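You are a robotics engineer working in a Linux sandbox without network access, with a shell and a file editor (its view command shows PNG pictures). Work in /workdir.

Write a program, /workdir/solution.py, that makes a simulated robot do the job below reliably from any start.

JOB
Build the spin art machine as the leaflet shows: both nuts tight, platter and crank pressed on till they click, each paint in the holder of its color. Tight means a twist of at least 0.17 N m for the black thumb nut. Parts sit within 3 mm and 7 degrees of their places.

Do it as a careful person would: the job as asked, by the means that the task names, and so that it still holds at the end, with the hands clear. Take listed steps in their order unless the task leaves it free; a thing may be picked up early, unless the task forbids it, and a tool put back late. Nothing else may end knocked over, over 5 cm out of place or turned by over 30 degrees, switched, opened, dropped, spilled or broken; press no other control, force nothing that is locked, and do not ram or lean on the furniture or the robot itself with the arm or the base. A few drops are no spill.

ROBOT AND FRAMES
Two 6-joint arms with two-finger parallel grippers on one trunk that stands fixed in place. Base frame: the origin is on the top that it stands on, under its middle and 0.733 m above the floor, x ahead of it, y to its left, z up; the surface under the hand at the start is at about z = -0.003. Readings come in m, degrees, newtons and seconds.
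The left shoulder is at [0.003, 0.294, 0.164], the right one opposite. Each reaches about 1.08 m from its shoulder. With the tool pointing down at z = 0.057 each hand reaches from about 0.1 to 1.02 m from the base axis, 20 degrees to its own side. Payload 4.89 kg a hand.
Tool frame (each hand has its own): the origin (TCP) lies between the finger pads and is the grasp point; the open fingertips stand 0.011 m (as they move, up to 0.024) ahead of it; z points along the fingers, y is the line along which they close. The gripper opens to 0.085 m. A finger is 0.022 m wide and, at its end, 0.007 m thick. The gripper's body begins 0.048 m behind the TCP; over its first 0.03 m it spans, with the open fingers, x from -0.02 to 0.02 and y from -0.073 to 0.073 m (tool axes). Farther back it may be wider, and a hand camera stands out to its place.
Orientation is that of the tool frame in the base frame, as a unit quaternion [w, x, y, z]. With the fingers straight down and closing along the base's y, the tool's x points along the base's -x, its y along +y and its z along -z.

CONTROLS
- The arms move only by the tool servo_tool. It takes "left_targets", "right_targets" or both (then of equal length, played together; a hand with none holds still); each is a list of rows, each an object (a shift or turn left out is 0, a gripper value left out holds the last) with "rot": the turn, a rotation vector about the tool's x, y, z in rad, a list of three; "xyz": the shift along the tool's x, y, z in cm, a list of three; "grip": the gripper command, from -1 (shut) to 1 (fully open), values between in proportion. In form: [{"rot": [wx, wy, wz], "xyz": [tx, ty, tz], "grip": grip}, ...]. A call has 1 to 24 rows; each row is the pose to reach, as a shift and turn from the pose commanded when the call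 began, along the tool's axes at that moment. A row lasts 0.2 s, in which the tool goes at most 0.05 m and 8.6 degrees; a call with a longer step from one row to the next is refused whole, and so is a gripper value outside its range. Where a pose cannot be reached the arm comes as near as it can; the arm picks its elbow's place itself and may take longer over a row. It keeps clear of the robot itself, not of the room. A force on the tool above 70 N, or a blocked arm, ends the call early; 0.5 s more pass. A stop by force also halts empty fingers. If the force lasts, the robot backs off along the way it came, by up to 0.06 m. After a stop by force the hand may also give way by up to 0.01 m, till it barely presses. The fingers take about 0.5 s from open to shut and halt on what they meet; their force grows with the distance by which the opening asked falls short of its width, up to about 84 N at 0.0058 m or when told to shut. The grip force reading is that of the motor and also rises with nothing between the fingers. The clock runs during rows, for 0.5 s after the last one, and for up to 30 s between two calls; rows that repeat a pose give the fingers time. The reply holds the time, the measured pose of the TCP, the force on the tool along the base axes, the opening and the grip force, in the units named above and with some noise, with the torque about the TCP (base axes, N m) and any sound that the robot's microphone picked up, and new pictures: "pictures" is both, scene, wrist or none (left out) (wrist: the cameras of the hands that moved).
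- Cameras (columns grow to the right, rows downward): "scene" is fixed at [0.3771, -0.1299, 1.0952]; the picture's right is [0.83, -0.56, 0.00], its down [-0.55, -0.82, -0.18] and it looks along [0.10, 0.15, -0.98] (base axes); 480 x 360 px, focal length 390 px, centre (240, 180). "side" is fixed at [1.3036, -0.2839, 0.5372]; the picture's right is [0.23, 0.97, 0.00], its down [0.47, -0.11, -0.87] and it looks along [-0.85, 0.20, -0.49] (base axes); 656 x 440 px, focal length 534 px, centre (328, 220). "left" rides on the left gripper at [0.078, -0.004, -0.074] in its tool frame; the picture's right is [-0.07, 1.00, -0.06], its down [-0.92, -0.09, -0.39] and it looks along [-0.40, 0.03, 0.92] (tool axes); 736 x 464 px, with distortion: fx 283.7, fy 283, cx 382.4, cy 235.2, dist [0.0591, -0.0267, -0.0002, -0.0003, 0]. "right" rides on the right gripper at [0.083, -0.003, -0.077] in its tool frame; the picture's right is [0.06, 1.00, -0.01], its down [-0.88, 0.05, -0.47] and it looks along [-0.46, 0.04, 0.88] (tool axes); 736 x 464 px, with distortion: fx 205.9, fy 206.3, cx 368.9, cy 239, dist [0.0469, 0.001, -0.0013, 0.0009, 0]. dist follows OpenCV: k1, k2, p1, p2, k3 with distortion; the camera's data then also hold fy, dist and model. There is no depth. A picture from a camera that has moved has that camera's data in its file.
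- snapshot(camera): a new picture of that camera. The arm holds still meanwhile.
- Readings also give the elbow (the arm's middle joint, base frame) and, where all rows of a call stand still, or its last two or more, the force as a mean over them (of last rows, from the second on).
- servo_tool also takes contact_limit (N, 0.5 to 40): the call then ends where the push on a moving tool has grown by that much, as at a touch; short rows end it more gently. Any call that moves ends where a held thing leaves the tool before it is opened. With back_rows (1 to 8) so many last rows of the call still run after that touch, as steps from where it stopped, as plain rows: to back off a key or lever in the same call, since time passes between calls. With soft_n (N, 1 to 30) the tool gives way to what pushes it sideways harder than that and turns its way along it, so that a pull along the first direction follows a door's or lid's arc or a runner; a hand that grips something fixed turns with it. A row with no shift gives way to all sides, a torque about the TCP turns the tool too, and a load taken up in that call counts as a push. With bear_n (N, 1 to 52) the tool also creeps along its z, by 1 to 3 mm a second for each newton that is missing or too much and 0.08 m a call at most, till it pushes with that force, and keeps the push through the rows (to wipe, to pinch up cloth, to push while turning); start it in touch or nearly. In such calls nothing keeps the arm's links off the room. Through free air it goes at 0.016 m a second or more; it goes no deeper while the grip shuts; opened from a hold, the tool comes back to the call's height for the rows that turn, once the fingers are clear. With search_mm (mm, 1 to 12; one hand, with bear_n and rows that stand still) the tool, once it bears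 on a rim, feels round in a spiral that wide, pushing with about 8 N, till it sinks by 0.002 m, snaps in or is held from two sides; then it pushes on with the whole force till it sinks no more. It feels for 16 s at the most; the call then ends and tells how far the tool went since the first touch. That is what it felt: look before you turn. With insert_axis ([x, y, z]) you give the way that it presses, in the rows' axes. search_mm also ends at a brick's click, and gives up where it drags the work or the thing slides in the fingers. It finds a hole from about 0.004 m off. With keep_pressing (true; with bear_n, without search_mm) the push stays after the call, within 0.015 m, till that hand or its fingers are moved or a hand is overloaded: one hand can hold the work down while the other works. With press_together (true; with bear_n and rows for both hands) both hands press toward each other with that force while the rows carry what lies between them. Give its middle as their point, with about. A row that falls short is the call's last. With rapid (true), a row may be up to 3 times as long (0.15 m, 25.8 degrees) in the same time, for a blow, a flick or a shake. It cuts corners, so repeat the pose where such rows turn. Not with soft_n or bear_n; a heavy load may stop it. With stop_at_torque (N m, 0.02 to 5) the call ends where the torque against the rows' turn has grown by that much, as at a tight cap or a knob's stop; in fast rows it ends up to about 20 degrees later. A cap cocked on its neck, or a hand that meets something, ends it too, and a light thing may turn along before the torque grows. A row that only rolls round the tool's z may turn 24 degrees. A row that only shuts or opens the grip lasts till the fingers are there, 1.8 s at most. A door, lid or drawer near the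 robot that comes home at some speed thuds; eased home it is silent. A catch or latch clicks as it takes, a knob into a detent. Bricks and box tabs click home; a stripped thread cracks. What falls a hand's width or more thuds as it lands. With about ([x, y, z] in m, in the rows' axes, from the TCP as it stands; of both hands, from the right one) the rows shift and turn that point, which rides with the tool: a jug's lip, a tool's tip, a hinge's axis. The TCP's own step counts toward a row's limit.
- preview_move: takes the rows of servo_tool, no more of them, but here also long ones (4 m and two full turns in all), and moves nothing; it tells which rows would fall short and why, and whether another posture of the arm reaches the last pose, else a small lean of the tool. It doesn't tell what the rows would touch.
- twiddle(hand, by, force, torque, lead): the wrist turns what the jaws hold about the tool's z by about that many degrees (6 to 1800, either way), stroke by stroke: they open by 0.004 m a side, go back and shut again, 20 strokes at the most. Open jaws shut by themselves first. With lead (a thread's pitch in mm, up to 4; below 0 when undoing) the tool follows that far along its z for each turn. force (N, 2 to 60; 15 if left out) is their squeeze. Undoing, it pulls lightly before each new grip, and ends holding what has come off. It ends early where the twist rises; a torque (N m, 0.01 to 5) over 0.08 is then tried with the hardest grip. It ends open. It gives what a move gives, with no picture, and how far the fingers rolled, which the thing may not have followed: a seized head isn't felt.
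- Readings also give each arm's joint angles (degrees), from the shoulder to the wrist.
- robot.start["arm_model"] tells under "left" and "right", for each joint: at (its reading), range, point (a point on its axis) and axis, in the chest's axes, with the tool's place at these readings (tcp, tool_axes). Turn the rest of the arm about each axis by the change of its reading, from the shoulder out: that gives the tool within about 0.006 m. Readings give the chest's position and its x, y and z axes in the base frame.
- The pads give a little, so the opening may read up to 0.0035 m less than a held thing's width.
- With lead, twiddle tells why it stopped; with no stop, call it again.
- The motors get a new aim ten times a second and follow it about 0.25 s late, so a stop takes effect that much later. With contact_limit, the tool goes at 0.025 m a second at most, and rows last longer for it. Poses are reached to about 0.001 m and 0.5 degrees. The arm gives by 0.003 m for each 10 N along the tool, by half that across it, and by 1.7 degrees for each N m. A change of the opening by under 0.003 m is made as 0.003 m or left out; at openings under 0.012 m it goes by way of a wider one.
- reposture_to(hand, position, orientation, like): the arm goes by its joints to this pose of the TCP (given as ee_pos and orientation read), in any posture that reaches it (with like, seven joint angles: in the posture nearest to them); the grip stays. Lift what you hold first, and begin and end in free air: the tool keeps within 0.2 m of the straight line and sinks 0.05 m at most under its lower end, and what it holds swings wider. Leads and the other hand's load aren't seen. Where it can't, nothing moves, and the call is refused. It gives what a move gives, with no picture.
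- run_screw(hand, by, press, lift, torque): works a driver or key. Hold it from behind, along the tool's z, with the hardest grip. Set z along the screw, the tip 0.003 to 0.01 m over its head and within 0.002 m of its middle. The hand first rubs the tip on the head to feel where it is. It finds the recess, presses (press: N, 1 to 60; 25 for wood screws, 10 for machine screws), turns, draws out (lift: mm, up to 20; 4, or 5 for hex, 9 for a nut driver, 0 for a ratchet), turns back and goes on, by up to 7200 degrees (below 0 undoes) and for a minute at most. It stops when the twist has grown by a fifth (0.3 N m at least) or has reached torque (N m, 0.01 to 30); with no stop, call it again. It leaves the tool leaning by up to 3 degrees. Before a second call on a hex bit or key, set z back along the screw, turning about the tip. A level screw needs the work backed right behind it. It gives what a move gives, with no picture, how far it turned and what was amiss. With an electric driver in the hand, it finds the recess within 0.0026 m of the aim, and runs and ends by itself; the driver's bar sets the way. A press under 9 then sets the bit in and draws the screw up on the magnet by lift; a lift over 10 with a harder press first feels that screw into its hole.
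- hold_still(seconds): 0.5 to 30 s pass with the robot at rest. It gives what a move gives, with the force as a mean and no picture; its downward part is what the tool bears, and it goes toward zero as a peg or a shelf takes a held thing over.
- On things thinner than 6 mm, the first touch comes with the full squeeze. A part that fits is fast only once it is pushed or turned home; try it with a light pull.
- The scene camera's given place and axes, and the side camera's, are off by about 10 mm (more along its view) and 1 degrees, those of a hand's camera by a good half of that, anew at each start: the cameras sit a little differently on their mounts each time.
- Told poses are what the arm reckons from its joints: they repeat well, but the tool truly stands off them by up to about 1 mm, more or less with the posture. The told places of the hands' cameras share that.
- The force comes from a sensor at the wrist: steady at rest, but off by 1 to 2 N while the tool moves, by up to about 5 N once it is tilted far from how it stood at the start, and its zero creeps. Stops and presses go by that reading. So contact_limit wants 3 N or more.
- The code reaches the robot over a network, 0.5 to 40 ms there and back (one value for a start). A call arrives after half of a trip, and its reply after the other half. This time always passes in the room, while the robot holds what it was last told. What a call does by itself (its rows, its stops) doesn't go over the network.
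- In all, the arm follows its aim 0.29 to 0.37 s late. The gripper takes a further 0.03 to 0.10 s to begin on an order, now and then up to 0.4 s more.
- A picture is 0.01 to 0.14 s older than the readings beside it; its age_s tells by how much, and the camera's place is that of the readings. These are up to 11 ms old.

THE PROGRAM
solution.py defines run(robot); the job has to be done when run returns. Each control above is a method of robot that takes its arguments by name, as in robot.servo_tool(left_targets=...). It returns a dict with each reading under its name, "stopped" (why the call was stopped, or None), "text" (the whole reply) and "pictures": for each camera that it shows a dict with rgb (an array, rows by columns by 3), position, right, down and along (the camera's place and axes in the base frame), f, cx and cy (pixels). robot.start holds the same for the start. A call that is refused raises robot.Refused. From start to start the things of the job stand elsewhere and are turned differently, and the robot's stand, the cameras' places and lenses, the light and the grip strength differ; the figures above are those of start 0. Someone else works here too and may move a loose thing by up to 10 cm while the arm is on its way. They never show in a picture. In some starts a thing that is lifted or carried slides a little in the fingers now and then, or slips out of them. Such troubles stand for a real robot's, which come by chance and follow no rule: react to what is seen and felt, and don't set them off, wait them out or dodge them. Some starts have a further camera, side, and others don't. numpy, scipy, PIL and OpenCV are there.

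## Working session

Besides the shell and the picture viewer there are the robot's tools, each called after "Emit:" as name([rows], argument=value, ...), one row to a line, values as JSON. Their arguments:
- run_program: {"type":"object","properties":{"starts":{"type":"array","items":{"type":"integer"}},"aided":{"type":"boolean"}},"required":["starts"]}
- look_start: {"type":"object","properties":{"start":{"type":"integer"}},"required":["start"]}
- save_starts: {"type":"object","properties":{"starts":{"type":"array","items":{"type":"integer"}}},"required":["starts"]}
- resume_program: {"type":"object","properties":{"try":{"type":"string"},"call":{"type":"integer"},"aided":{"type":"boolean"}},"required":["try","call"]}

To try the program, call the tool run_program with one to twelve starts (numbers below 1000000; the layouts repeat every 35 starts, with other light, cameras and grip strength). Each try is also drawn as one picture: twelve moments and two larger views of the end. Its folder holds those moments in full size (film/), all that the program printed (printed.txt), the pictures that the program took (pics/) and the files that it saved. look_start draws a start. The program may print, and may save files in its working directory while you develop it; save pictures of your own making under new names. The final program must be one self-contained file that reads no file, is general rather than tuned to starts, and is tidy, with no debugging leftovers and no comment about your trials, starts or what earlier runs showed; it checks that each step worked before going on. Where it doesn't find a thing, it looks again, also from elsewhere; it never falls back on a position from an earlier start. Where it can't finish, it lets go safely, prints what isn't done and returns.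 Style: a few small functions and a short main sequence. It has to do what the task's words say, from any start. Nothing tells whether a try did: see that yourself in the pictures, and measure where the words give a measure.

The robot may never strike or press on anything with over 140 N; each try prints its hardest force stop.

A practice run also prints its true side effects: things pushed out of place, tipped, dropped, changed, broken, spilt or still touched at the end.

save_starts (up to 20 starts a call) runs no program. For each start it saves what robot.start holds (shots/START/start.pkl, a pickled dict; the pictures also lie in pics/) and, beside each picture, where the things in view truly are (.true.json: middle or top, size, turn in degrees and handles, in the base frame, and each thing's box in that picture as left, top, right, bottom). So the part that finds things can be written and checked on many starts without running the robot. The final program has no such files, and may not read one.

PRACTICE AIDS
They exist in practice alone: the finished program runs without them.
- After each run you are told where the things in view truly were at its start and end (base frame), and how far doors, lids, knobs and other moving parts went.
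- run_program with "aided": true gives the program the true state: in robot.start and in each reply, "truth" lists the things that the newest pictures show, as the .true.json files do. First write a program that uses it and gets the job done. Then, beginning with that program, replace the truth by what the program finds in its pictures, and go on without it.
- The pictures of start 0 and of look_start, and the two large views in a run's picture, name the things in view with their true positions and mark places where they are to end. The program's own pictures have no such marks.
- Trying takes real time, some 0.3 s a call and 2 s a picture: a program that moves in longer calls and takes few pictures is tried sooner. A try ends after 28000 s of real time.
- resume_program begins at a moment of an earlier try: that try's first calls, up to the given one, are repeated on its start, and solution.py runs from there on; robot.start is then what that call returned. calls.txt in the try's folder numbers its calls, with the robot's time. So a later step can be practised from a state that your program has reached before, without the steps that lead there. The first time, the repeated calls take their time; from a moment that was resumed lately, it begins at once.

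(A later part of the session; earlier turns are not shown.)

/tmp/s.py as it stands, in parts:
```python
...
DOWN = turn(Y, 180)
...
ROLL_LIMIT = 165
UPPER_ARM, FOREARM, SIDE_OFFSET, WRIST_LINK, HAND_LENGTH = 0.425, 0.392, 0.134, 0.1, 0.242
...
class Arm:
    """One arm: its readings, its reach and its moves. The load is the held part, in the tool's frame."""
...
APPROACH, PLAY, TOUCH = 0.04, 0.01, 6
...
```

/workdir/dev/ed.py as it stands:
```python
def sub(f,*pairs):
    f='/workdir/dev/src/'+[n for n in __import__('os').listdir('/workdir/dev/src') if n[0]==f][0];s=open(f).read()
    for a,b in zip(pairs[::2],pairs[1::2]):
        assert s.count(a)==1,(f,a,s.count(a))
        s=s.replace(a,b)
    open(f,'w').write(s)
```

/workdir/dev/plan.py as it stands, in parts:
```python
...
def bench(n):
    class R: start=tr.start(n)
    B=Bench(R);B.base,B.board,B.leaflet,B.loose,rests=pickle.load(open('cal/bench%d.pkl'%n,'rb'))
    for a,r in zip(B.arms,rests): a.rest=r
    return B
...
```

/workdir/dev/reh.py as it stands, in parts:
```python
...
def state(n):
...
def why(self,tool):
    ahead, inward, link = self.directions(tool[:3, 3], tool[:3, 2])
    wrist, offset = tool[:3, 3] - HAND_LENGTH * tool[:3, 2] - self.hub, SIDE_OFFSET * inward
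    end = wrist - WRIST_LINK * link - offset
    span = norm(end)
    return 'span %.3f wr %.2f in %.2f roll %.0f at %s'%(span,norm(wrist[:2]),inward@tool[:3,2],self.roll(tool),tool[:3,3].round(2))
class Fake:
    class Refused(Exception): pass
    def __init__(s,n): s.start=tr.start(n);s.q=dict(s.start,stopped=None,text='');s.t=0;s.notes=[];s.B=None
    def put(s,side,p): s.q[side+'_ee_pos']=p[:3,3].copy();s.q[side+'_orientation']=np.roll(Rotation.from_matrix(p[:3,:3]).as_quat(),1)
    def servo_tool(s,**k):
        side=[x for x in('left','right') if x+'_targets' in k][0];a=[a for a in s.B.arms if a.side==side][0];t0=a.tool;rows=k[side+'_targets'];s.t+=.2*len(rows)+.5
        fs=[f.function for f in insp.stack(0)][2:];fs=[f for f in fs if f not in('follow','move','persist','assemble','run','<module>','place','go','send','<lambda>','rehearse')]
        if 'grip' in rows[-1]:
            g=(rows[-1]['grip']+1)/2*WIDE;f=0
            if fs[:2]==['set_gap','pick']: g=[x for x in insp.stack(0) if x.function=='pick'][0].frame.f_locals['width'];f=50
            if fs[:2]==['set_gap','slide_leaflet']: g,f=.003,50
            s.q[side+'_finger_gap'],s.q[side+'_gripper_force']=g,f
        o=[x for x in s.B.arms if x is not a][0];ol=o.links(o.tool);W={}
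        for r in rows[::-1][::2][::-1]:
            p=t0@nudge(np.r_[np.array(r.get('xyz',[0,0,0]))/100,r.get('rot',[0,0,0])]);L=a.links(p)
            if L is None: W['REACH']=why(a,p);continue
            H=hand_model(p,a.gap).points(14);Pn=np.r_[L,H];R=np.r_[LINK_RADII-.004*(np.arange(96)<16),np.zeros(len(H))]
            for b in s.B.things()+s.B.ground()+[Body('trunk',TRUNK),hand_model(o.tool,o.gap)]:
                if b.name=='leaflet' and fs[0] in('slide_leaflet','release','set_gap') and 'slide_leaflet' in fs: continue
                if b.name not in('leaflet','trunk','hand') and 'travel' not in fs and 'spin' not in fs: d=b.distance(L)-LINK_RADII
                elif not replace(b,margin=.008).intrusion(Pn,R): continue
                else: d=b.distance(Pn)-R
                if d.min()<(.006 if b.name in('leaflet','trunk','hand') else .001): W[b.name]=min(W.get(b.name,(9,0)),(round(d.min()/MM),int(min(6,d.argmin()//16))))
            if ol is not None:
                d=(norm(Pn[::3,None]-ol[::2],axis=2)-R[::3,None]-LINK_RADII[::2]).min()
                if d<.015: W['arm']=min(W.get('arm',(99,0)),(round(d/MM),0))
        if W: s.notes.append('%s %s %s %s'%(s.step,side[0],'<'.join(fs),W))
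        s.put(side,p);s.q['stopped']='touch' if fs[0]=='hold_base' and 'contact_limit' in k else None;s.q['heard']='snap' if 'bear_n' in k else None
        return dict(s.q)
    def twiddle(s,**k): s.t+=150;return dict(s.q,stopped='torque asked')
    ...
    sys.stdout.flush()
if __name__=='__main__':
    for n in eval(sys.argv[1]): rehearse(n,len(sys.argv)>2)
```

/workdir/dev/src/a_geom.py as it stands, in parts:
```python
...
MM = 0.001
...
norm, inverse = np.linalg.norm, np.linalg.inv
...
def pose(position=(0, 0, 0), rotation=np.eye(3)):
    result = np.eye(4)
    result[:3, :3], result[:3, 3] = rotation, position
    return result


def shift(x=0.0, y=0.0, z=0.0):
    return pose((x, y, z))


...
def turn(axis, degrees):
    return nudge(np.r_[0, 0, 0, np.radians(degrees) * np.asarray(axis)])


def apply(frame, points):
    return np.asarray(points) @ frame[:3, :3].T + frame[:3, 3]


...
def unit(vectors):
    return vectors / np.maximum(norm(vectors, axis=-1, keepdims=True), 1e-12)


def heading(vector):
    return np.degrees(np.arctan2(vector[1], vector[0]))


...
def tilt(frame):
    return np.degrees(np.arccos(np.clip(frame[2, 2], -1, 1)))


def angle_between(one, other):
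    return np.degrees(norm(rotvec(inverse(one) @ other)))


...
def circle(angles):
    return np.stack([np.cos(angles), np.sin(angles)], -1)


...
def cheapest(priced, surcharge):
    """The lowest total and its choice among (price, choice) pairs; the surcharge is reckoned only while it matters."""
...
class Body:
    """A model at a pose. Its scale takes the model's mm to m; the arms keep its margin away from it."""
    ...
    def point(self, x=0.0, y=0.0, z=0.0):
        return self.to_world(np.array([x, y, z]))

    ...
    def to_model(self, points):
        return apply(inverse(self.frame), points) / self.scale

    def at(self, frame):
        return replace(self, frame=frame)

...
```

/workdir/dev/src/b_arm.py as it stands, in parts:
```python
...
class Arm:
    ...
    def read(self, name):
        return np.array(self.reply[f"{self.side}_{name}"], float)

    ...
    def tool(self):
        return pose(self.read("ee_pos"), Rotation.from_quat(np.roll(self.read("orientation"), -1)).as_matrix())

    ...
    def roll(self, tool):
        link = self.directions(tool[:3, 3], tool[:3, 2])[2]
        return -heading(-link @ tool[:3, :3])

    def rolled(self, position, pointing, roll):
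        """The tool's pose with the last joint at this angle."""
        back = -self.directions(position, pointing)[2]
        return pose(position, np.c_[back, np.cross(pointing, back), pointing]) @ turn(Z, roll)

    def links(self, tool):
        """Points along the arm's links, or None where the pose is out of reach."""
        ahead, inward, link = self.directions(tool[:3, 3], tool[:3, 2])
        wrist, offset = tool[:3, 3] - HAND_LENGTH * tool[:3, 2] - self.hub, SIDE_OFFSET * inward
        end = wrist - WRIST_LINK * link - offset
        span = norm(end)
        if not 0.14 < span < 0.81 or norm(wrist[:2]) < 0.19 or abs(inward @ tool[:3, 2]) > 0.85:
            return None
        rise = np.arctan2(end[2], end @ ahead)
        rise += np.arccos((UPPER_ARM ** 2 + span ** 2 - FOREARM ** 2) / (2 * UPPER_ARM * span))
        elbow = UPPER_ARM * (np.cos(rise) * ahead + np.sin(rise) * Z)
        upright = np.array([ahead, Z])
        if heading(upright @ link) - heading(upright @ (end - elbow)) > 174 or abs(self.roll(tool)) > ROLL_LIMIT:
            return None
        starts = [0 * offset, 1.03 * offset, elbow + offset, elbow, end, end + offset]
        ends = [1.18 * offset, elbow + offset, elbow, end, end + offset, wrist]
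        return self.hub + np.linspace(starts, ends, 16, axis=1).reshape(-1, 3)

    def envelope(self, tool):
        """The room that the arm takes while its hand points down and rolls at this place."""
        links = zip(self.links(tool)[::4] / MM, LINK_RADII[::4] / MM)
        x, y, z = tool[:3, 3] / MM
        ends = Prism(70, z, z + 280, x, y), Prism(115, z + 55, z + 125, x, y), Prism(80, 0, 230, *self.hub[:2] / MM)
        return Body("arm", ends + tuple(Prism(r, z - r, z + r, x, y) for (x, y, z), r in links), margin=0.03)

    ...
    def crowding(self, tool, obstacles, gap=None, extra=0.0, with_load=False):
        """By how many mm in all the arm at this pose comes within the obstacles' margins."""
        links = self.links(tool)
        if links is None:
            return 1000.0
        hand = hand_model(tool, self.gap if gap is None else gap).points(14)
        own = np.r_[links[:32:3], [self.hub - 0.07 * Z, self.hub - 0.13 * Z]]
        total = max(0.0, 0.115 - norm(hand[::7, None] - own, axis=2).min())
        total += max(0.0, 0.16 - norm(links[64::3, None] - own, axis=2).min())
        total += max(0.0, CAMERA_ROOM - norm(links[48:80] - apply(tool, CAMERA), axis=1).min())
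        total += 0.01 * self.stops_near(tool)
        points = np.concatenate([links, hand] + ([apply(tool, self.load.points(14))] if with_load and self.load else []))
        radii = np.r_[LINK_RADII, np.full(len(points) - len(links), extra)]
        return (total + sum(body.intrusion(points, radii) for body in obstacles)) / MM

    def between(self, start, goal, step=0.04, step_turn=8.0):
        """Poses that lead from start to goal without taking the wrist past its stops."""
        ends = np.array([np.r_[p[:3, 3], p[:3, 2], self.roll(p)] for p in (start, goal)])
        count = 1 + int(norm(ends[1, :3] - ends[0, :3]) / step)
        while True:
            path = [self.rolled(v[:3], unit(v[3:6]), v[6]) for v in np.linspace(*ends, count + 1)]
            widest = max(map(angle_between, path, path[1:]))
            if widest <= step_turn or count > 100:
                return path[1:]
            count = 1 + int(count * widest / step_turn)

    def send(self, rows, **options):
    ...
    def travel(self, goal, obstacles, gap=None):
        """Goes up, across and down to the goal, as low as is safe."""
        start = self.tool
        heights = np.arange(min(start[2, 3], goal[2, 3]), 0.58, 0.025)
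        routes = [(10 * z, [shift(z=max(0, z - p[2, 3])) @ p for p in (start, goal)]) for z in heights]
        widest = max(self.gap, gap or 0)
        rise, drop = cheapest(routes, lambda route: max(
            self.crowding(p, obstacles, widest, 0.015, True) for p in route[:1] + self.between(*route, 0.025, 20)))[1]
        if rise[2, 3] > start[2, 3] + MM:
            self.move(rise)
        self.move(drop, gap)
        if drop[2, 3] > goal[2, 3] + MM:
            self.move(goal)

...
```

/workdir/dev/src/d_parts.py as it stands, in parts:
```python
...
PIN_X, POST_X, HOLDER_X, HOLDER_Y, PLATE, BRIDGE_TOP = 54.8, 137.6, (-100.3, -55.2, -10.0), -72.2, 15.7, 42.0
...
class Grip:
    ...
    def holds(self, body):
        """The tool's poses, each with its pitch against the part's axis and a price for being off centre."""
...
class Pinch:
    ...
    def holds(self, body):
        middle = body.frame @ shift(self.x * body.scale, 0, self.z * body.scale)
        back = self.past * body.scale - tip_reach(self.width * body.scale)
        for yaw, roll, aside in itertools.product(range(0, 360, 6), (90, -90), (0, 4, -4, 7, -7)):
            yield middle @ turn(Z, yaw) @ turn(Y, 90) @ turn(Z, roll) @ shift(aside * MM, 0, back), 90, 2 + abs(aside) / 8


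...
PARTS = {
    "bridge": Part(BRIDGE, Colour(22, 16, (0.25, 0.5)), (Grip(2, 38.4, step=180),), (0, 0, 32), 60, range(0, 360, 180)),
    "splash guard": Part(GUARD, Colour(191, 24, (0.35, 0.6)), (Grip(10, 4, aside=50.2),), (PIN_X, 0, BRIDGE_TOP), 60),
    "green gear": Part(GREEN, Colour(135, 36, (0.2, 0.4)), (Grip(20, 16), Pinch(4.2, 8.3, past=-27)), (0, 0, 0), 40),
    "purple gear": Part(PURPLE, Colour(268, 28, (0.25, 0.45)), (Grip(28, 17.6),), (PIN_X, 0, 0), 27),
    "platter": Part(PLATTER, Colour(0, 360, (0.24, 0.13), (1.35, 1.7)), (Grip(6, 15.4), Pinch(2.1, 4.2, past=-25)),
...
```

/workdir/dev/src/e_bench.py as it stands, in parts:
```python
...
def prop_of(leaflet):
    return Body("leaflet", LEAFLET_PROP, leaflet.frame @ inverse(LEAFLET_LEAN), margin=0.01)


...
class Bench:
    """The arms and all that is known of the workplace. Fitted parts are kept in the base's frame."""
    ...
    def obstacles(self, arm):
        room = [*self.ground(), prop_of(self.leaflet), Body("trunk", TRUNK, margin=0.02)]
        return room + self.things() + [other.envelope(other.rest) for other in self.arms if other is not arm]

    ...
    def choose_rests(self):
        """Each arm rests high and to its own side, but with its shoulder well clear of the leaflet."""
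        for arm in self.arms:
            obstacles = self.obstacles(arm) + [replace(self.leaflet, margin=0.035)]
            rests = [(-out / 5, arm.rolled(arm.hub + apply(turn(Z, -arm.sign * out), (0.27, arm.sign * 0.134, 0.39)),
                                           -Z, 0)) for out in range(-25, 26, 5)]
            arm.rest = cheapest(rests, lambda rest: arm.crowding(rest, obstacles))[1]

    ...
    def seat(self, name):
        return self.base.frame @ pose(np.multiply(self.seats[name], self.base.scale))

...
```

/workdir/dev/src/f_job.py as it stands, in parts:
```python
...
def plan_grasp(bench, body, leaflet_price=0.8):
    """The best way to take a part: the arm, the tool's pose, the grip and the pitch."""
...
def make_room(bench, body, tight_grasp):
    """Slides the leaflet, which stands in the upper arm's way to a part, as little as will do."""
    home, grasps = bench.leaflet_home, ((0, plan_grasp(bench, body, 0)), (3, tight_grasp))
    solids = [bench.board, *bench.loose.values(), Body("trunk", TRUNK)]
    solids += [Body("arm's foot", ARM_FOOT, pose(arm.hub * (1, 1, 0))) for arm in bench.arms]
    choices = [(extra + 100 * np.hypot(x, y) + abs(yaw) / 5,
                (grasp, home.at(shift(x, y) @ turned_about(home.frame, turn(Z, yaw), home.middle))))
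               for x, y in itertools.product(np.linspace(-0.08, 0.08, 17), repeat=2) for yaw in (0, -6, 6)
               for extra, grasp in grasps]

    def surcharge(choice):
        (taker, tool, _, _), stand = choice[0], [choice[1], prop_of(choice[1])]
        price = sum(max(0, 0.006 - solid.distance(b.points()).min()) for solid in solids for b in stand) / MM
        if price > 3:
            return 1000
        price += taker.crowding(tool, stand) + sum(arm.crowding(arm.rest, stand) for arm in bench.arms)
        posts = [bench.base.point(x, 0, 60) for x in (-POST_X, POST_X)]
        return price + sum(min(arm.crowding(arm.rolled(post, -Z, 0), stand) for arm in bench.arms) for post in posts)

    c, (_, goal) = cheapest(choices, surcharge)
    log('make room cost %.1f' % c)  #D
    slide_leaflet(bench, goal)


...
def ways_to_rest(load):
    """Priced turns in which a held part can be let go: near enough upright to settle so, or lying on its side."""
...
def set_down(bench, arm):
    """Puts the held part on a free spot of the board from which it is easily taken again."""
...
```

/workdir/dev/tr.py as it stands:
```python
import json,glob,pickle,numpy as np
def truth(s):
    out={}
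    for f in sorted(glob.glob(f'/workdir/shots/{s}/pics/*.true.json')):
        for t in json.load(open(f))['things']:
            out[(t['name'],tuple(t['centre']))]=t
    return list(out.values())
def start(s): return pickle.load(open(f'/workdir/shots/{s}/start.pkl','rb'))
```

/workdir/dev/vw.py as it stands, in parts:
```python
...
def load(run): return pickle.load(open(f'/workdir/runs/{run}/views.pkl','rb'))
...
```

```bash
cd /workdir/dev; cat ed.py; python - <<'E'
from ed import sub
sub('b',
'''        """Points along the arm's links, or None where the pose is out of reach."""
''','''        """Points along the arm's links, and a strain that grows from zero as the pose gets out of reach."""
''',
'''        span = norm(end)
        if not 0.14 < span < 0.81 or norm(wrist[:2]) < 0.19 or abs(inward @ tool[:3, 2]) > 0.85:
            return None
        rise = np.arctan2(end[2], end @ ahead)
        rise += np.arccos((UPPER_ARM ** 2 + span ** 2 - FOREARM ** 2) / (2 * UPPER_ARM * span))
        elbow = UPPER_ARM * (np.cos(rise) * ahead + np.sin(rise) * Z)
        upright = np.array([ahead, Z])
        if heading(upright @ link) - heading(upright @ (end - elbow)) > 174 or abs(self.roll(tool)) > ROLL_LIMIT:
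            return None
''','''        span, upright = np.clip(norm(end), 0.14, 0.81), np.array([ahead, Z])
        rise = np.arctan2(end[2], end @ ahead)
        rise += np.arccos((UPPER_ARM ** 2 + span ** 2 - FOREARM ** 2) / (2 * UPPER_ARM * span))
        elbow = UPPER_ARM * circle(rise) @ upright
        bend = heading(upright @ link) - heading(upright @ (end - elbow))
        strain = max(0, 10 * abs(norm(end) - span), 0.19 - norm(wrist[:2]), (abs(inward @ tool[:3, 2]) - 0.85) / 2,
                     (bend - 174) / 100, (abs(self.roll(tool)) - ROLL_LIMIT) / 100)
''',
'''reshape(-1, 3)

    def envelope''','''reshape(-1, 3), strain

    def envelope''',
'self.links(tool)[::4]','self.links(tool)[0][::4]',
'''        links = self.links(tool)
        if links is None:
            return 1000.0
''','''        links, total = self.links(tool)
        if total > 0.05:
            return 10 * total / MM
''',
'''        total = max(0.0, 0.115''','''        total += max(0.0, 0.115''',
'''        """Poses that lead from start to goal without taking the wrist past its stops."""
        ends = np.array([np.r_[p[:3, 3], p[:3, 2], self.roll(p)] for p in (start, goal)])
        count = 1 + int(norm(ends[1, :3] - ends[0, :3]) / step)
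        while True:
            path = [self.rolled(v[:3], unit(v[3:6]), v[6]) for v in np.linspace(*ends, count + 1)]
            widest = max(map(angle_between, path, path[1:]))
            if widest <= step_turn or count > 100:
                return path[1:]
            count = 1 + int(count * widest / step_turn)
''','''        """Poses that lead from start to goal, round the shoulder and without taking the wrist past its stops."""
        def polar(tool):
            wrist = apply(tool, -HAND_LENGTH * Z) - self.hub
            return norm(wrist[:2]), np.arctan2(wrist[1], wrist[0]), tool[2, 3], self.roll(tool), *tool[:3, 2]

        def posed(radius, bearing, z, roll, *pointing):
            pointing = unit(np.array(pointing))
            flat = radius * circle(bearing) + (self.hub + HAND_LENGTH * pointing)[:2]
            return self.rolled(np.r_[flat, z], pointing, roll)

        count = 1
        while True:
            path = [posed(*values) for values in np.linspace(polar(start), polar(goal), count + 1)]
            excess = max(max(norm((b - a)[:3, 3]) / step, angle_between(a, b) / step_turn)
                         for a, b in zip(path, path[1:]))
            if excess <= 1 or count > 100:
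                return path[1:]
            count = 1 + int(count * excess)
''',
'''lambda route: max(
''','''lambda route: sum(
''')
sub('f',
'''        (taker, tool, _, _), stand = choice[0], [choice[1], prop_of(choice[1])]
''','''        (taker, tool, _, _), stand = choice[0], [choice[1], prop_of(choice[1])]
        wide = [replace(choice[1], margin=0.03)]
''',
'''        price += taker.crowding(tool, stand) + sum(arm.crowding(arm.rest, stand) for arm in bench.arms)
        posts = [bench.base.point(x, 0, 60) for x in (-POST_X, POST_X)]
        return price + sum(min(arm.crowding(arm.rolled(post, -Z, 0), stand) for arm in bench.arms) for post in posts)
''','''        price += taker.crowding(tool, stand) + taker.crowding(tool, wide) / 5
        price += sum(arm.crowding(arm.rest, stand) for arm in bench.arms)
        return price + sum(weight * min(arm.crowding(arm.rolled(place, -Z, 0), stand) for arm in bench.arms)
                           for weight, place in places)
''',
'''    choices = [(extra + 100 * np.hypot''','''    places = [(1, bench.base.point(x, 0, 60)) for x in (-POST_X, POST_X)]
    places += [(0.1, other.middle + 0.02 * Z) for other in bench.loose.values()]
    choices = [(extra + 100 * np.hypot''')
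s=open('reh.py').read()
s=s.replace("ol=o.links(o.tool)","ol=o.links(o.tool)[0]").replace("L=a.links(p)","L,strain=a.links(p)").replace("if L is None: W['REACH']=why(a,p);continue","if strain>.015: W['REACH']=why(a,p)")
open('reh.py','w').write(s)
E
grep -n "links(" src/*.py; bash rh "[2,13]" v | grep -E "##|bluepai|yellowp" | grep -v inspect | head -40
```

```text
def sub(f,*pairs):
    f='/workdir/dev/src/'+[n for n in __import__('os').listdir('/workdir/dev/src') if n[0]==f][0];s=open(f).read()
    for a,b in zip(pairs[::2],pairs[1::2]):
        assert s.count(a)==1,(f,a,s.count(a))
        s=s.replace(a,b)
    open(f,'w').write(s)
src/b_arm.py:74:    def links(self, tool):
src/b_arm.py:92:        links = zip(self.links(tool)[0][::4] / MM, LINK_RADII[::4] / MM)
src/b_arm.py:103:        links, total = self.links(tool)
## 2 The spin art machine is built. 1248 s robot, 48 cpu
   yellowp grasp yellow paint at [0.7531 0.0264 0.0027] tilt 0 left cost 9.6 pitch -12 tooltilt 12 gripz 18 crowd 0.0 leaf 0
   bluepai grasp blue paint at [0.7708 0.1789 0.0016] tilt 88 left cost 31.3 pitch -110 tooltilt 22 gripz 18 crowd 0.0 leaf 0
   bluepai set down blue paint [0.523 0.239 0.014] cost 20.8 tilt 90 tooltilt 20
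   bluepai grasp blue paint at [0.5229 0.2389 0.0145] tilt 90 left cost 26.4 pitch -62 tooltilt 28 gripz 18 crowd 0.0 leaf 0
   bluepai set down blue paint [0.51 0.239 0.014] cost 20.7 tilt 90 tooltilt 28
   bluepai grasp blue paint at [0.5095 0.2388 0.0145] tilt 90 left cost 26.5 pitch -75 tooltilt 15 gripz 18 crowd 0.0 leaf 0
   bluepai set down blue paint [0.555 0.235 0.014] cost 20.7 tilt 90 tooltilt 15
   bluepai grasp blue paint at [0.5548 0.2352 0.0145] tilt 90 left cost 26.6 pitch -62 tooltilt 28 gripz 18 crowd 0.0 leaf 0
   bluepai set down blue paint [ 0.48 -0.364 0.014] cost 20.7 tilt 90 tooltilt 28
   bluepai grasp blue paint at [ 0.4802 -0.3644 0.0145] tilt 90 right cost 25.6 pitch -62 tooltilt 28 gripz 18 crowd 0.0 leaf 0
   bluepai set down blue paint [ 0.49 -0.308 0.014] cost 20.7 tilt 90 tooltilt 28
   bluepai TROUBLE the blue paint cannot be held right
   bluepai grasp blue paint at [ 0.4902 -0.3081 0.0145] tilt 90 right cost 9.0 pitch -35 tooltilt 55 gripz 18 crowd 0.0 leaf 0
## 13 The spin art machine is built. 1236 s robot, 46 cpu
   yellowp grasp yellow paint at [0.3686 0.0843 0.0039] tilt 88 left cost 26.3 pitch -90 tooltilt 2 gripz 18 crowd 0.0 leaf 0
   yellowp set down yellow paint [0.507 0.25 0.017] cost 20.8 tilt 90 tooltilt 0
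   yellowp grasp yellow paint at [0.5069 0.2499 0.0168] tilt 90 left cost 26.2 pitch -62 tooltilt 28 gripz 18 crowd 0.0 leaf 0
   yellowp set down yellow paint [0.491 0.25 0.017] cost 20.8 tilt 90 tooltilt 28
   yellowp grasp yellow paint at [0.4913 0.2498 0.0168] tilt 90 left cost 26.0 pitch -62 tooltilt 28 gripz 18 crowd 0.0 leaf 0
   yellowp set down yellow paint [0.501 0.25 0.017] cost 20.8 tilt 90 tooltilt 28
   yellowp grasp yellow paint at [0.501 0.2498 0.0168] tilt 90 left cost 26.2 pitch -75 tooltilt 15 gripz 18 crowd 0.0 leaf 0
   yellowp set down yellow paint [ 0.553 -0.347 0.017] cost 20.8 tilt 90 tooltilt 15
   yellowp grasp yellow paint at [ 0.5531 -0.3468 0.0168] tilt 90 right cost 13.8 pitch 54 tooltilt 36 gripz 18 crowd 0.0 leaf 0
   yellowp set down yellow paint [ 0.527 -0.337 0.005] cost -9.2 tilt 0 tooltilt 54
   yellowp TROUBLE the yellow paint cannot be held right
   yellowp grasp yellow paint at [ 0.5275 -0.3374 0.005 ] tilt 0 right cost 5.7 pitch 0 tooltilt 0 gripz 18 crowd 0.0 leaf 0
   bluepai grasp blue paint at [0.6362 0.356 0.0047] tilt 0 left cost 6.7 pitch 0 tooltilt 0 gripz 18 crowd 0.0 leaf 0
```

```bash
cd /workdir/dev; cat t25.py; cat > t26.py <<'E'
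exec(open('reh.py').read().split("class Fake")[0])
def bench(n):
    st=state(n)
    class R: start=tr.start(n)
    B=Bench(R)
    for k in 'base','board','leaflet': setattr(B,k,replace(getattr(B,k),frame=np.array(st[k][0]),scale=st[k][1]))
    B.choose_rests();B.leaflet_home=B.leaflet
    B.loose={m:Body(m,PARTS[m].shape,np.array(v[0]),v[1]) for m,v in st['loose'].items()}
    return B
def table(B,body):
    part=PARTS[body.name]
    for arm in B.arms:
        ob=[replace(b,margin=0) if b is body else b for b in B.obstacles(arm)]
        for g in part.grips:
            best={}
            for tool,pitch,price in g.holds(body):
                if tilt(tool@DOWN)>63: continue
                gap=g.width*body.scale+PLAY;c=arm.crowding(tool,ob,gap)
                if c<best.get(pitch,(1e9,))[0]: best[pitch]=(c,tool,gap)
            for p,(c,tool,gap) in sorted(best.items()):
                if c<90: print(arm.side,type(g).__name__,g.z,p,'tilt %.0f roll %.0f c %.1f'%(tilt(tool@DOWN),arm.roll(tool),c),'self %.1f'%arm.crowding(tool,[],gap),{b.name:round(float(v),1) for b in ob if (v:=arm.crowding(tool,[b],gap)-arm.crowding(tool,[],gap))>0})
if __name__=='__main__':
    B=bench(int(sys.argv[1]));table(B,B.loose[sys.argv[2]])
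E
python t26.py 13 "yellow paint"; python t26.py 2 "blue paint"
```

```text
from rv import *
B=rbench(14,65,392);c=B.loose['crank'];a=B.arms[0];R=[]
obs=[replace(b,margin=0) if b is c else b for b in B.obstacles(a)]
for g in PARTS['crank'].grips:
    for t,p,pr in g.holds(c):
        if tilt(t@DOWN)<70 and a.links(t) is not None: R.append((a.crowding(t,obs,g.width*c.scale+PLAY),g,t))
print(len(R),c.position,c.bounds,B.board.position)
for cr,g,t in sorted(R,key=lambda r:r[0])[:5]: print(round(cr,1),g,round(tilt(t@DOWN)),{o.name:round(a.crowding(t,[o],g.width*c.scale+PLAY),1) for o in obs if a.crowding(t,[o],g.width*c.scale+PLAY)})
left Grip 18 -135 tilt 47 roll 162 c 38.0 self 0.0 {'work board': 20.5, 'table': 8.5, 'base': 9.1}
left Grip 18 -110 tilt 27 roll 162 c 2.3 self 0.0 {'base': 2.3}
left Grip 18 -90 tilt 15 roll 136 c 0.0 self 0.0 {}
left Grip 18 -75 tilt 20 roll 132 c 14.4 self 0.0 {'table': 0.4, 'leaflet': 14.0}
left Grip 18 -62 tilt 30 roll 130 c 75.3 self 0.0 {'leaflet': 54.1}
left Grip 18 -54 tilt 44 roll 131 c 83.0 self 2.5 {'table': 6.0, 'leaflet': 36.4}
left Grip 18 -45 tilt 50 roll 127 c 65.9 self 0.0 {'table': 5.4, 'leaflet': 11.0}
left Grip 18 -35 tilt 58 roll 124 c 76.6 self 0.0 {'table': 6.4, 'leaflet': 30.6}
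left Grip 18 45 tilt 50 roll -53 c 68.7 self 0.0 {'table': 8.3, 'leaflet': 11.0}
left Grip 18 54 tilt 44 roll -49 c 83.4 self 0.0 {'table': 9.5, 'leaflet': 34.9}
left Grip 18 75 tilt 32 roll -54 c 33.8 self 0.0 {'table': 5.6, 'leaflet': 11.0}
left Grip 18 90 tilt 2 roll -37 c 10.7 self 0.0 {'leaflet': 10.7}
left Grip 18 110 tilt 22 roll -29 c 0.0 self 0.0 {}
left Grip 18 135 tilt 49 roll -5 c 0.0 self 0.0 {}
right Grip 18 -135 tilt 47 roll -157 c 38.0 self 0.0 {'work board': 20.5, 'table': 8.5, 'base': 9.1}
right Grip 18 -110 tilt 27 roll -138 c 2.3 self 0.0 {'base': 2.3}
right Grip 18 -90 tilt 15 roll -143 c 0.0 self 0.0 {}
right Grip 18 -75 tilt 20 roll -131 c 10.9 self 0.0 {'table': 0.3, 'leaflet': 10.6}
right Grip 18 -62 tilt 30 roll -130 c 81.0 self 0.0 {'leaflet': 55.2}
right Grip 18 75 tilt 13 roll 46 c 36.0 self 0.0 {'leaflet': 10.9}
right Grip 18 90 tilt 2 roll 42 c 10.7 self 0.0 {'leaflet': 10.7}
right Grip 18 110 tilt 22 roll 34 c 0.0 self 0.0 {}
right Grip 18 135 tilt 47 roll 23 c 0.3 self 0.0 {'base': 0.3}
left Grip 18 -135 tilt 47 roll -1 c 46.6 self 0.0 {'work board': 20.3, 'table': 8.3, 'leaflet': 14.5, 'red paint': 3.6}
left Grip 18 -110 tilt 26 roll -1 c 0.0 self 0.0 {}
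left Grip 18 -90 tilt 2 roll -1 c 18.6 self 0.0 {'leaflet': 18.6}
left Grip 18 -75 tilt 13 roll -1 c 47.7 self 0.0 {'leaflet': 47.7}
left Grip 18 -62 tilt 39 roll 21 c 53.6 self 0.0 {'table': 4.1, 'leaflet': 49.5}
left Grip 18 62 tilt 39 roll -159 c 53.6 self 0.0 {'table': 4.1, 'leaflet': 49.5}
left Grip 18 75 tilt 32 roll -163 c 49.5 self 0.0 {'table': 5.9, 'leaflet': 43.5}
left Grip 18 90 tilt 30 roll 167 c 32.8 self 0.0 {'table': 5.0, 'leaflet': 27.8}
left Grip 18 135 tilt 54 roll -166 c 35.4 self 0.0 {'work board': 11.1, 'table': 4.6, 'leaflet': 19.7}
right Grip 18 -110 tilt 37 roll 43 c 36.0 self 0.0 {'work board': 0.6, 'table': 5.0, 'leaflet': 30.3}
right Grip 18 -90 tilt 30 roll 35 c 30.7 self 0.0 {'table': 5.0, 'leaflet': 25.7}
right Grip 18 -75 tilt 32 roll 25 c 34.5 self 0.0 {'table': 5.7, 'leaflet': 28.8}
right Grip 18 75 tilt 32 roll -155 c 34.5 self 0.0 {'table': 5.7, 'leaflet': 28.8}
right Grip 18 90 tilt 30 roll -145 c 30.7 self 0.0 {'table': 5.0, 'leaflet': 25.7}
right Grip 18 110 tilt 37 roll -137 c 36.0 self 0.0 {'work board': 0.6, 'table': 5.0, 'leaflet': 30.3}
right Grip 18 135 tilt 49 roll -139 c 60.3 self 0.0 {'leaflet': 60.3}
```

```bash
cd /workdir/dev; cat > t27.py <<'E'
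exec(open('t26.py').read().split("if __name__")[0])
B=bench(13);name='yellow paint';body=B.loose[name]
for k in list(B.loose):
    if 'paint' not in k or 'red' in k: B.fitted[k]=B.loose.pop(k).at(inverse(B.base.frame)@B.seat(k))
arm,tool,grip,pitch=plan_grasp(B,body);print(DBG[-1])
arm.load=B.loose.pop(name).at(inverse(tool)@body.frame)
Bench.go=lambda *a:None;Arm.move=lambda *a,**k:None;Arm.set_gap=lambda *a:None
arm.reply=dict(arm.reply,**{arm.side+'_finger_gap':.022})
set_down(B,arm);print(DBG[-2:]);b=B.loose[name];print(b.frame.round(2),b.bounds,B.board.position);table(B,b)
E
python t27.py
```

```text
grasp yellow paint at [0.3686 0.0843 0.0039] tilt 88 left cost 26.1 pitch -90 tooltilt 2 gripz 18 crowd 0.0 leaf 0
['set down yellow paint [0.538 0.254 0.017] cost 20.9 tilt 90 tooltilt 0', '  at 262.0 [0. 0. 0.]']
[[-1.   -0.    0.    0.54]
 [ 0.   -0.   -1.    0.25]
 [ 0.   -1.    0.    0.02]
 [ 0.    0.    0.    1.  ]] [[0.5267537  0.19523234 0.00501941]
 [0.55024365 0.2544507  0.02850936]] [ 0.5465733  -0.05449964  0.00501941]
left Grip 18 -135 tilt 45 roll 111 c 3.4 self 0.0 {'work board': 3.4}
left Grip 18 -110 tilt 25 roll 93 c 0.0 self 0.0 {}
left Grip 18 -90 tilt 15 roll 84 c 0.0 self 0.0 {}
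left Grip 18 -75 tilt 15 roll 75 c 0.0 self 0.0 {}
left Grip 18 -62 tilt 31 roll 71 c 0.0 self 0.0 {}
left Grip 18 -54 tilt 39 roll 67 c 0.0 self 0.0 {}
left Grip 18 -45 tilt 47 roll 62 c 5.7 self 4.8 {'work board': 0.9}
left Grip 18 -35 tilt 56 roll 55 c 22.5 self 20.6 {'work board': 1.8}
left Grip 18 35 tilt 55 roll -133 c 55.8 self 0.0 {'work board': 29.3, 'table': 17.3, 'base': 9.2}
left Grip 18 45 tilt 45 roll -124 c 13.5 self 0.0 {'work board': 5.5, 'base': 8.0}
left Grip 18 54 tilt 36 roll -118 c 0.0 self 0.0 {}
left Grip 18 62 tilt 28 roll -113 c 0.0 self 0.0 {}
left Grip 18 75 tilt 15 roll -105 c 0.0 self 0.0 {}
left Grip 18 90 tilt 0 roll -97 c 0.0 self 0.0 {}
left Grip 18 110 tilt 20 roll -86 c 0.0 self 0.0 {}
left Grip 18 135 tilt 45 roll -69 c 0.0 self 0.0 {}
right Grip 18 -110 tilt 36 roll 151 c 4.6 self 0.0 {'work board': 4.6}
right Grip 18 -90 tilt 15 roll 136 c 0.0 self 0.0 {}
right Grip 18 -75 tilt 15 roll 131 c 0.0 self 0.0 {}
right Grip 18 -62 tilt 28 roll 130 c 0.0 self 0.0 {}
right Grip 18 -54 tilt 39 roll 129 c 0.0 self 0.0 {}
right Grip 18 -45 tilt 45 roll 132 c 15.9 self 0.0 {'leaflet': 15.9}
right Grip 18 -35 tilt 60 roll 140 c 64.9 self 5.1 {'work board': 6.9, 'splash guard': 11.1, 'leaflet': 41.7}
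right Grip 18 45 tilt 45 roll -48 c 29.4 self 0.0 {'work board': 5.5, 'base': 8.0, 'leaflet': 15.9}
right Grip 18 54 tilt 36 roll -50 c 5.2 self 0.0 {'leaflet': 5.2}
right Grip 18 62 tilt 28 roll -50 c 0.0 self 0.0 {}
right Grip 18 75 tilt 15 roll -49 c 0.0 self 0.0 {}
right Grip 18 90 tilt 15 roll -44 c 0.0 self 0.0 {}
right Grip 18 110 tilt 25 roll -34 c 6.8 self 0.0 {'leaflet': 6.8}
```

```bash
cd /workdir/dev; python - <<'E'
from ed import sub
sub('f',
'''    """Priced turns in which a held part can be let go: near enough upright to settle so, or lying on its side."""
''','''    """How a held part can be let go, lying or about upright: a price, its turn and the tool's turn to take it again."""
''',
'''    ways = [(30, min((turn(X, 90) @ turn(Z, spin) for spin in range(0, 360, 3)), key=price_lying))]
''','''    lying = min((turn(X, 90) @ turn(Z, spin) for spin in range(0, 360, 3)), key=price_lying)
    ways = [(30, lying, turn(Z, 90) @ DOWN @ turn(Y, -36))]
''',
'''lean)))
    return ways''','''lean), DOWN))
    return ways''',
'''    for price, rest in ways_to_rest(load):
''','''    places = [(prices[i], pose(spots[i]) @ turn(Z, yaw)) for i in np.argsort(prices)[:60:3] for yaw in range(0, 360, 20)]
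    for extra, rest, again in ways_to_rest(load):
''',
'''        choices += [(prices[i] + price, pose(spots[i]) @ turn(Z, yaw) @ rest)
                    for i in np.argsort(prices)[:60:3] for yaw in range(0, 360, 20)]

    def surcharge(frame):
        tool, points = frame @ inverse(load.frame), load.at(frame).points()
        again = arm.rolled(load.at(frame).middle + 0.03 * Z, -unit(Z + frame[:3, 2]), 0)
''','''        choices += [(price + extra, (place @ rest, place @ shift(z=0.03) @ again)) for price, place in places]

    def surcharge(choice):
        frame, again = choice
        tool, points = frame @ inverse(load.frame), load.at(frame).points()
''',
'''    c, frame = cheapest(choices, surcharge)
    tool''','''    c, (frame, _) = cheapest(choices, surcharge)
    tool''')
E
python t26.py 30 crank; python - <<'E'
import sys;sys.argv=['x']
exec(open('t26.py').read().split("if __name__")[0])
B=bench(30);c=B.loose['crank'];print(c.frame.round(3),c.bounds,B.board.frame.round(3),B.board.to_model(c.middle),prop_of(B.leaflet).frame.round(3))
E
cat plan.py
```

```text
left Pinch 16.6 90 tilt 40 roll 5 c 8.6 self 0.0 {'work board': 8.6}
[[-0.72   0.119  0.684  0.841]
 [ 0.678 -0.089  0.73  -0.355]
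 [ 0.148  0.989 -0.016  0.011]
 [ 0.     0.     0.     1.   ]] [[ 0.81341937 -0.36028366  0.00280206]
 [ 0.85524767 -0.30617289  0.02275231]] [[-0.72  -0.693  0.     0.494]
 [ 0.693 -0.72   0.    -0.078]
 [ 0.     0.     1.     0.009]
 [ 0.     0.     0.     1.   ]] [-422.23306908  -52.09510657    3.46894279] [[-0.684 -0.729 -0.     0.276]
 [ 0.729 -0.684  0.    -0.325]
 [-0.    -0.     1.     0.001]
 [ 0.     0.     0.     1.   ]]
exec(open('off.py').read())
def bench(n):
    class R: start=tr.start(n)
    B=Bench(R);B.base,B.board,B.leaflet,B.loose,rests=pickle.load(open('cal/bench%d.pkl'%n,'rb'))
    for a,r in zip(B.arms,rests): a.rest=r
    return B
def topview(B,poses=(),k=380):
    im=np.full((480,520,3),255,'u1');px=lambda p:(int(260-p[1]*k),int(420-p[0]*k))
    for b in [B.board]+B.things()+[o for o in B.obstacles(B.arms[0]) if o.name in('trunk',"leaflet's prop")]:
        for p in b.points(): cv2.circle(im,px(p),1,(0,0,0) if 'leaf' not in b.name else (int(p[2]*900),0,255-int(p[2]*900)),-1)
    for arm,tool in poses:
        L=arm.links(tool)
        if L is None: continue
        for p,r in list(zip(L,LINK_RADII))[::3]: cv2.circle(im,px(p),int(r*k),(255,0,0) if B.leaflet.distance(p)<r else (0,160,0))
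        for p in hand_model(tool,.03).points(14): cv2.circle(im,px(p),0,(0,100,200))
    return im
```

```bash
cd /workdir/dev; bash rh "[2,13,22,15,9,11,3,14,23,19,1,5]"
```

```text
## 2 The spin art machine is built. 1111 s robot, 34 cpu
## 22 The spin art machine is built. 1092 s robot, 59 cpu
   crank l release<set_down {trunk: (2, 1)}
   crank l travel<park<inspect<locate<locate<pick {trunk: (1, 1)}
   platter l travel<pick {leaflet: (-10, 1)}
   platter l pick {leaflet: (4, 1)}
   platter l travel<hover<insert {leaflet: (-8, 1)}
   redpain l pick {leaflet: (3, 1)}
   redpain l set_gap<pick {leaflet: (3, 1)}
   yellowp l travel<pick {leaflet: (-9, 1)}
   yellowp l pick {leaflet: (3, 1)}
   yellowp l set_gap<pick {leaflet: (3, 1)}
   yellowp l travel<hover<insert {leaflet: (-8, 1)}
## 9 The spin art machine is built. 1184 s robot, 59 cpu
   secondn grasp second nut at [0.727 0.3783 0.0101] tilt 0 left cost 42.4 pitch 45 tooltilt 45 gripz 2.5 crowd 0.0 leaf 35
   secondn make room cost 7.0
   secondn slide leaflet right cost 14.0 [ 1. -0.22 -0. 0.13] by [ 0. -0.07 0. ] 0
   secondn r travel<slide_leaflet<make_room<pick {REACH: span 0.333 wr 0.38 in 0.95 roll 145 at [ 0.41 -0.12 0.16]}
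   bluepai slide leaflet right cost 13.8 [ 1. -0.22 -0. 0.13] by [-0. 0.07 -0. ] 0
## 3 The spin art machine is built. 1243 s robot, 46 cpu
   purpleg make room cost 7.0
   purpleg slide leaflet left cost 13.7 [ 0. 0.2 -1. 0.3] by [0. 0.07 0. ] 0
   bluepai slide leaflet left cost 14.0 [ 0. 0.2 -1. 0.3] by [ 0. -0.07 0. ] 0
## 23 The spin art machine is built. 1171 s robot, 52 cpu
   crank grasp crank at [ 0.7151 -0.152 0.011 ] tilt 90 right cost 39.3 pitch 110 tooltilt 20 gripz 15 crowd 0.0 leaf 11
   crank make room cost 6.4
   crank slide leaflet left cost 13.8 [ 0. 0.2 -1. 0.3] by [0.02 0.01 0. ] 6
## 1 The spin art machine is built. 1164 s robot, 65 cpu
   orangeg grasp orange gear at [ 0.707 -0.4578 0.0041] tilt 0 right cost 63.1 pitch 12 tooltilt 12 gripz 28 crowd 0.0 leaf 67
   orangeg make room cost 12.1
   orangeg slide leaflet left cost 13.7 [ 0. 0.2 -1. 0.3] by [0.04 0.08 0. ] 0
   bluepai slide leaflet left cost 14.3 [ 0. 0.2 -1. 0.3] by [-0.04 -0.08 -0. ] 0
   bluepai r travel<inspect<refind_leaflet<slide_leaflet<restore_leaflet {leaflet: (-2, 1)}
## 13 The spin art machine is built. 1128 s robot, 35 cpu
   crank r travel<set_down {leaflet: (3, 1)}
## 15 The spin art machine is built. 1138 s robot, 40 cpu
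   bridge make room cost 6.1
   bridge slide leaflet left cost 13.9 [ 0. 0.2 -1. 0.3] by [0.06 0.01 0. ] 0
   bluepai slide leaflet left cost 13.9 [ 0. 0.2 -1. 0.3] by [-0.06 -0.01 -0. ] 0
## 11 The spin art machine is built. 1141 s robot, 52 cpu
   purpleg grasp purple gear at [ 0.6513 -0.4218 0.0096] tilt 0 right cost 37.4 pitch 35 tooltilt 35 gripz 28 crowd 0.0 leaf 35
   purpleg make room cost 6.4
   purpleg slide leaflet left cost 14.0 [ 0. 0.2 -1. 0.3] by [0.02 0.06 0. ] 0
   bluepai slide leaflet left cost 14.2 [ 0. 0.2 -1. 0.3] by [-0.02 -0.06 0. ] 0
## 14 The spin art machine is built. 1200 s robot, 74 cpu
   firstnu make room cost 4.7
   firstnu slide leaflet left cost 13.6 [ 0. 0.2 -1. 0.3] by [0.03 0.01 0. ] 6
   firstnu l travel<inspect<refind_leaflet<slide_leaflet<make_room<pick {trunk: (-1, 6)}
   crank make room cost 8.2
   crank slide leaflet right cost 7.5 [ 1. -0.22 -0. 0.07] by [ 0.02 0.05 -0. ] 6
   bluepai slide leaflet left cost 14.4 [ 0. 0.2 -1. 0.3] by [-0.05 -0.06 -0. ] 0
## 19 The spin art machine is built. 1108 s robot, 51 cpu
   firstnu r travel<hold_base<tighten {arm: (5, 0)}
   firstnu r travel<tighten {arm: (5, 0)}
   crank grasp crank at [ 0.7532 -0.4011 0.0098] tilt 93 left cost 36.2 pitch 90 tooltilt 36 gripz 16.6 crowd 0.0 leaf 0
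## 5 The spin art machine is built. 1083 s robot, 56 cpu
   orangeg l pick {REACH: span 0.813 wr 0.91 in 0.07 roll 9 at [ 0.78 -0.28 0.09]}
```

```bash
cd /workdir; grep -A12 "slide leaflet" runs/*/log.txt | grep -E "slide leaflet|gap|TROUBLE" | cut -c1-190 | head -20
```

```text
runs/013_start1/log.txt:  98  166 slide leaflet left cost 13.7 [ 0.   0.2 -1.   0.3] by [0.04 0.06 0.  ] 0
runs/013_start1/log.txt- 105  196   gap 3.2 [ 0.5 -0.4  3. ] [o001]
runs/013_start1/log.txt- 107  203   gap 3.2 [-0.7 -2.6  5.2] None
runs/013_start1/log.txt- 121  234   gap 16.8 of 16.2 50.1 [0.  0.5 0.3]
runs/013_start1/log.txt: 128  250 slide leaflet left cost 13.6 [ 0.   0.2 -1.   0.3] by [-0.04 -0.06  0.  ] 0
runs/013_start1/log.txt- 134  265   gap 3.2 [ 1.  -0.7  2.8] [o003]
runs/013_start1/log.txt- 136  271   gap 3.2 [ 1.1 -0.4  5.1] None
runs/013_start19/log.txt:  97  167 slide leaflet right cost 14.2 [-0.17  0.2  -0.98  0.3 ] by [0.01 0.01 0.  ] 6
runs/013_start19/log.txt- 103  201   gap 2.8 [-1.6  0.3  1.4] [o001]
runs/013_start19/log.txt- 104  203   gap 3.2 [-1.   1.   1.2] None
runs/013_start19/log.txt- 115  226 TROUBLE the crank is out of reach
runs/013_start19/log.txt: 124  244 slide leaflet right cost 13.7 [-0.17  0.2  -0.98  0.3 ] by [ 0.07 -0.06  0.  ] 0
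runs/013_start19/log.txt- 130  278   gap 3.2 [-1.5 -0.8  3.4] [o002]
runs/013_start19/log.txt- 132  286   gap 2.8 [-4.5  0.1  6.5] None
runs/013_start19/log.txt- 144  312 TROUBLE the crank is out of reach
runs/013_start19/log.txt: 153  330 slide leaflet right cost 14.0 [-0.17  0.2  -0.98  0.3 ] by [0. 0. 0.] 0
runs/013_start19/log.txt- 159  364   gap 3.2 [-2.   1.3  0.9] [o003]
runs/013_start19/log.txt- 160  365   gap 3.2 [-1.7  0.5  1.4] None
runs/013_start19/log.txt- 171  387 TROUBLE the crank is out of reach
runs/013_start19/log.txt: 180  405 slide leaflet right cost 14.0 [-0.17  0.2  -0.98  0.3 ] by [0. 0. 0.] 0
```

```bash
cd /workdir/dev; python -c "
import tr
s=tr.start(0)
print(s['arm_model']['left']['range'],s['arm_model']['left']['at'])"; grep -h "TEXT.*reach" ../runs/*/log.txt | cut -c1-250 | sort | uniq | head
```

```text
[[-170.0, 170.0], [-95.0, 112.0], [0.0, 0.0], [2.0, 164.0], [-66.0, 273.0], [-170.0, 170.0], [-175.0, 175.0]] [24.44, 2.02, 0.0, 86.42, 88.45, 90.03, 24.41]
```

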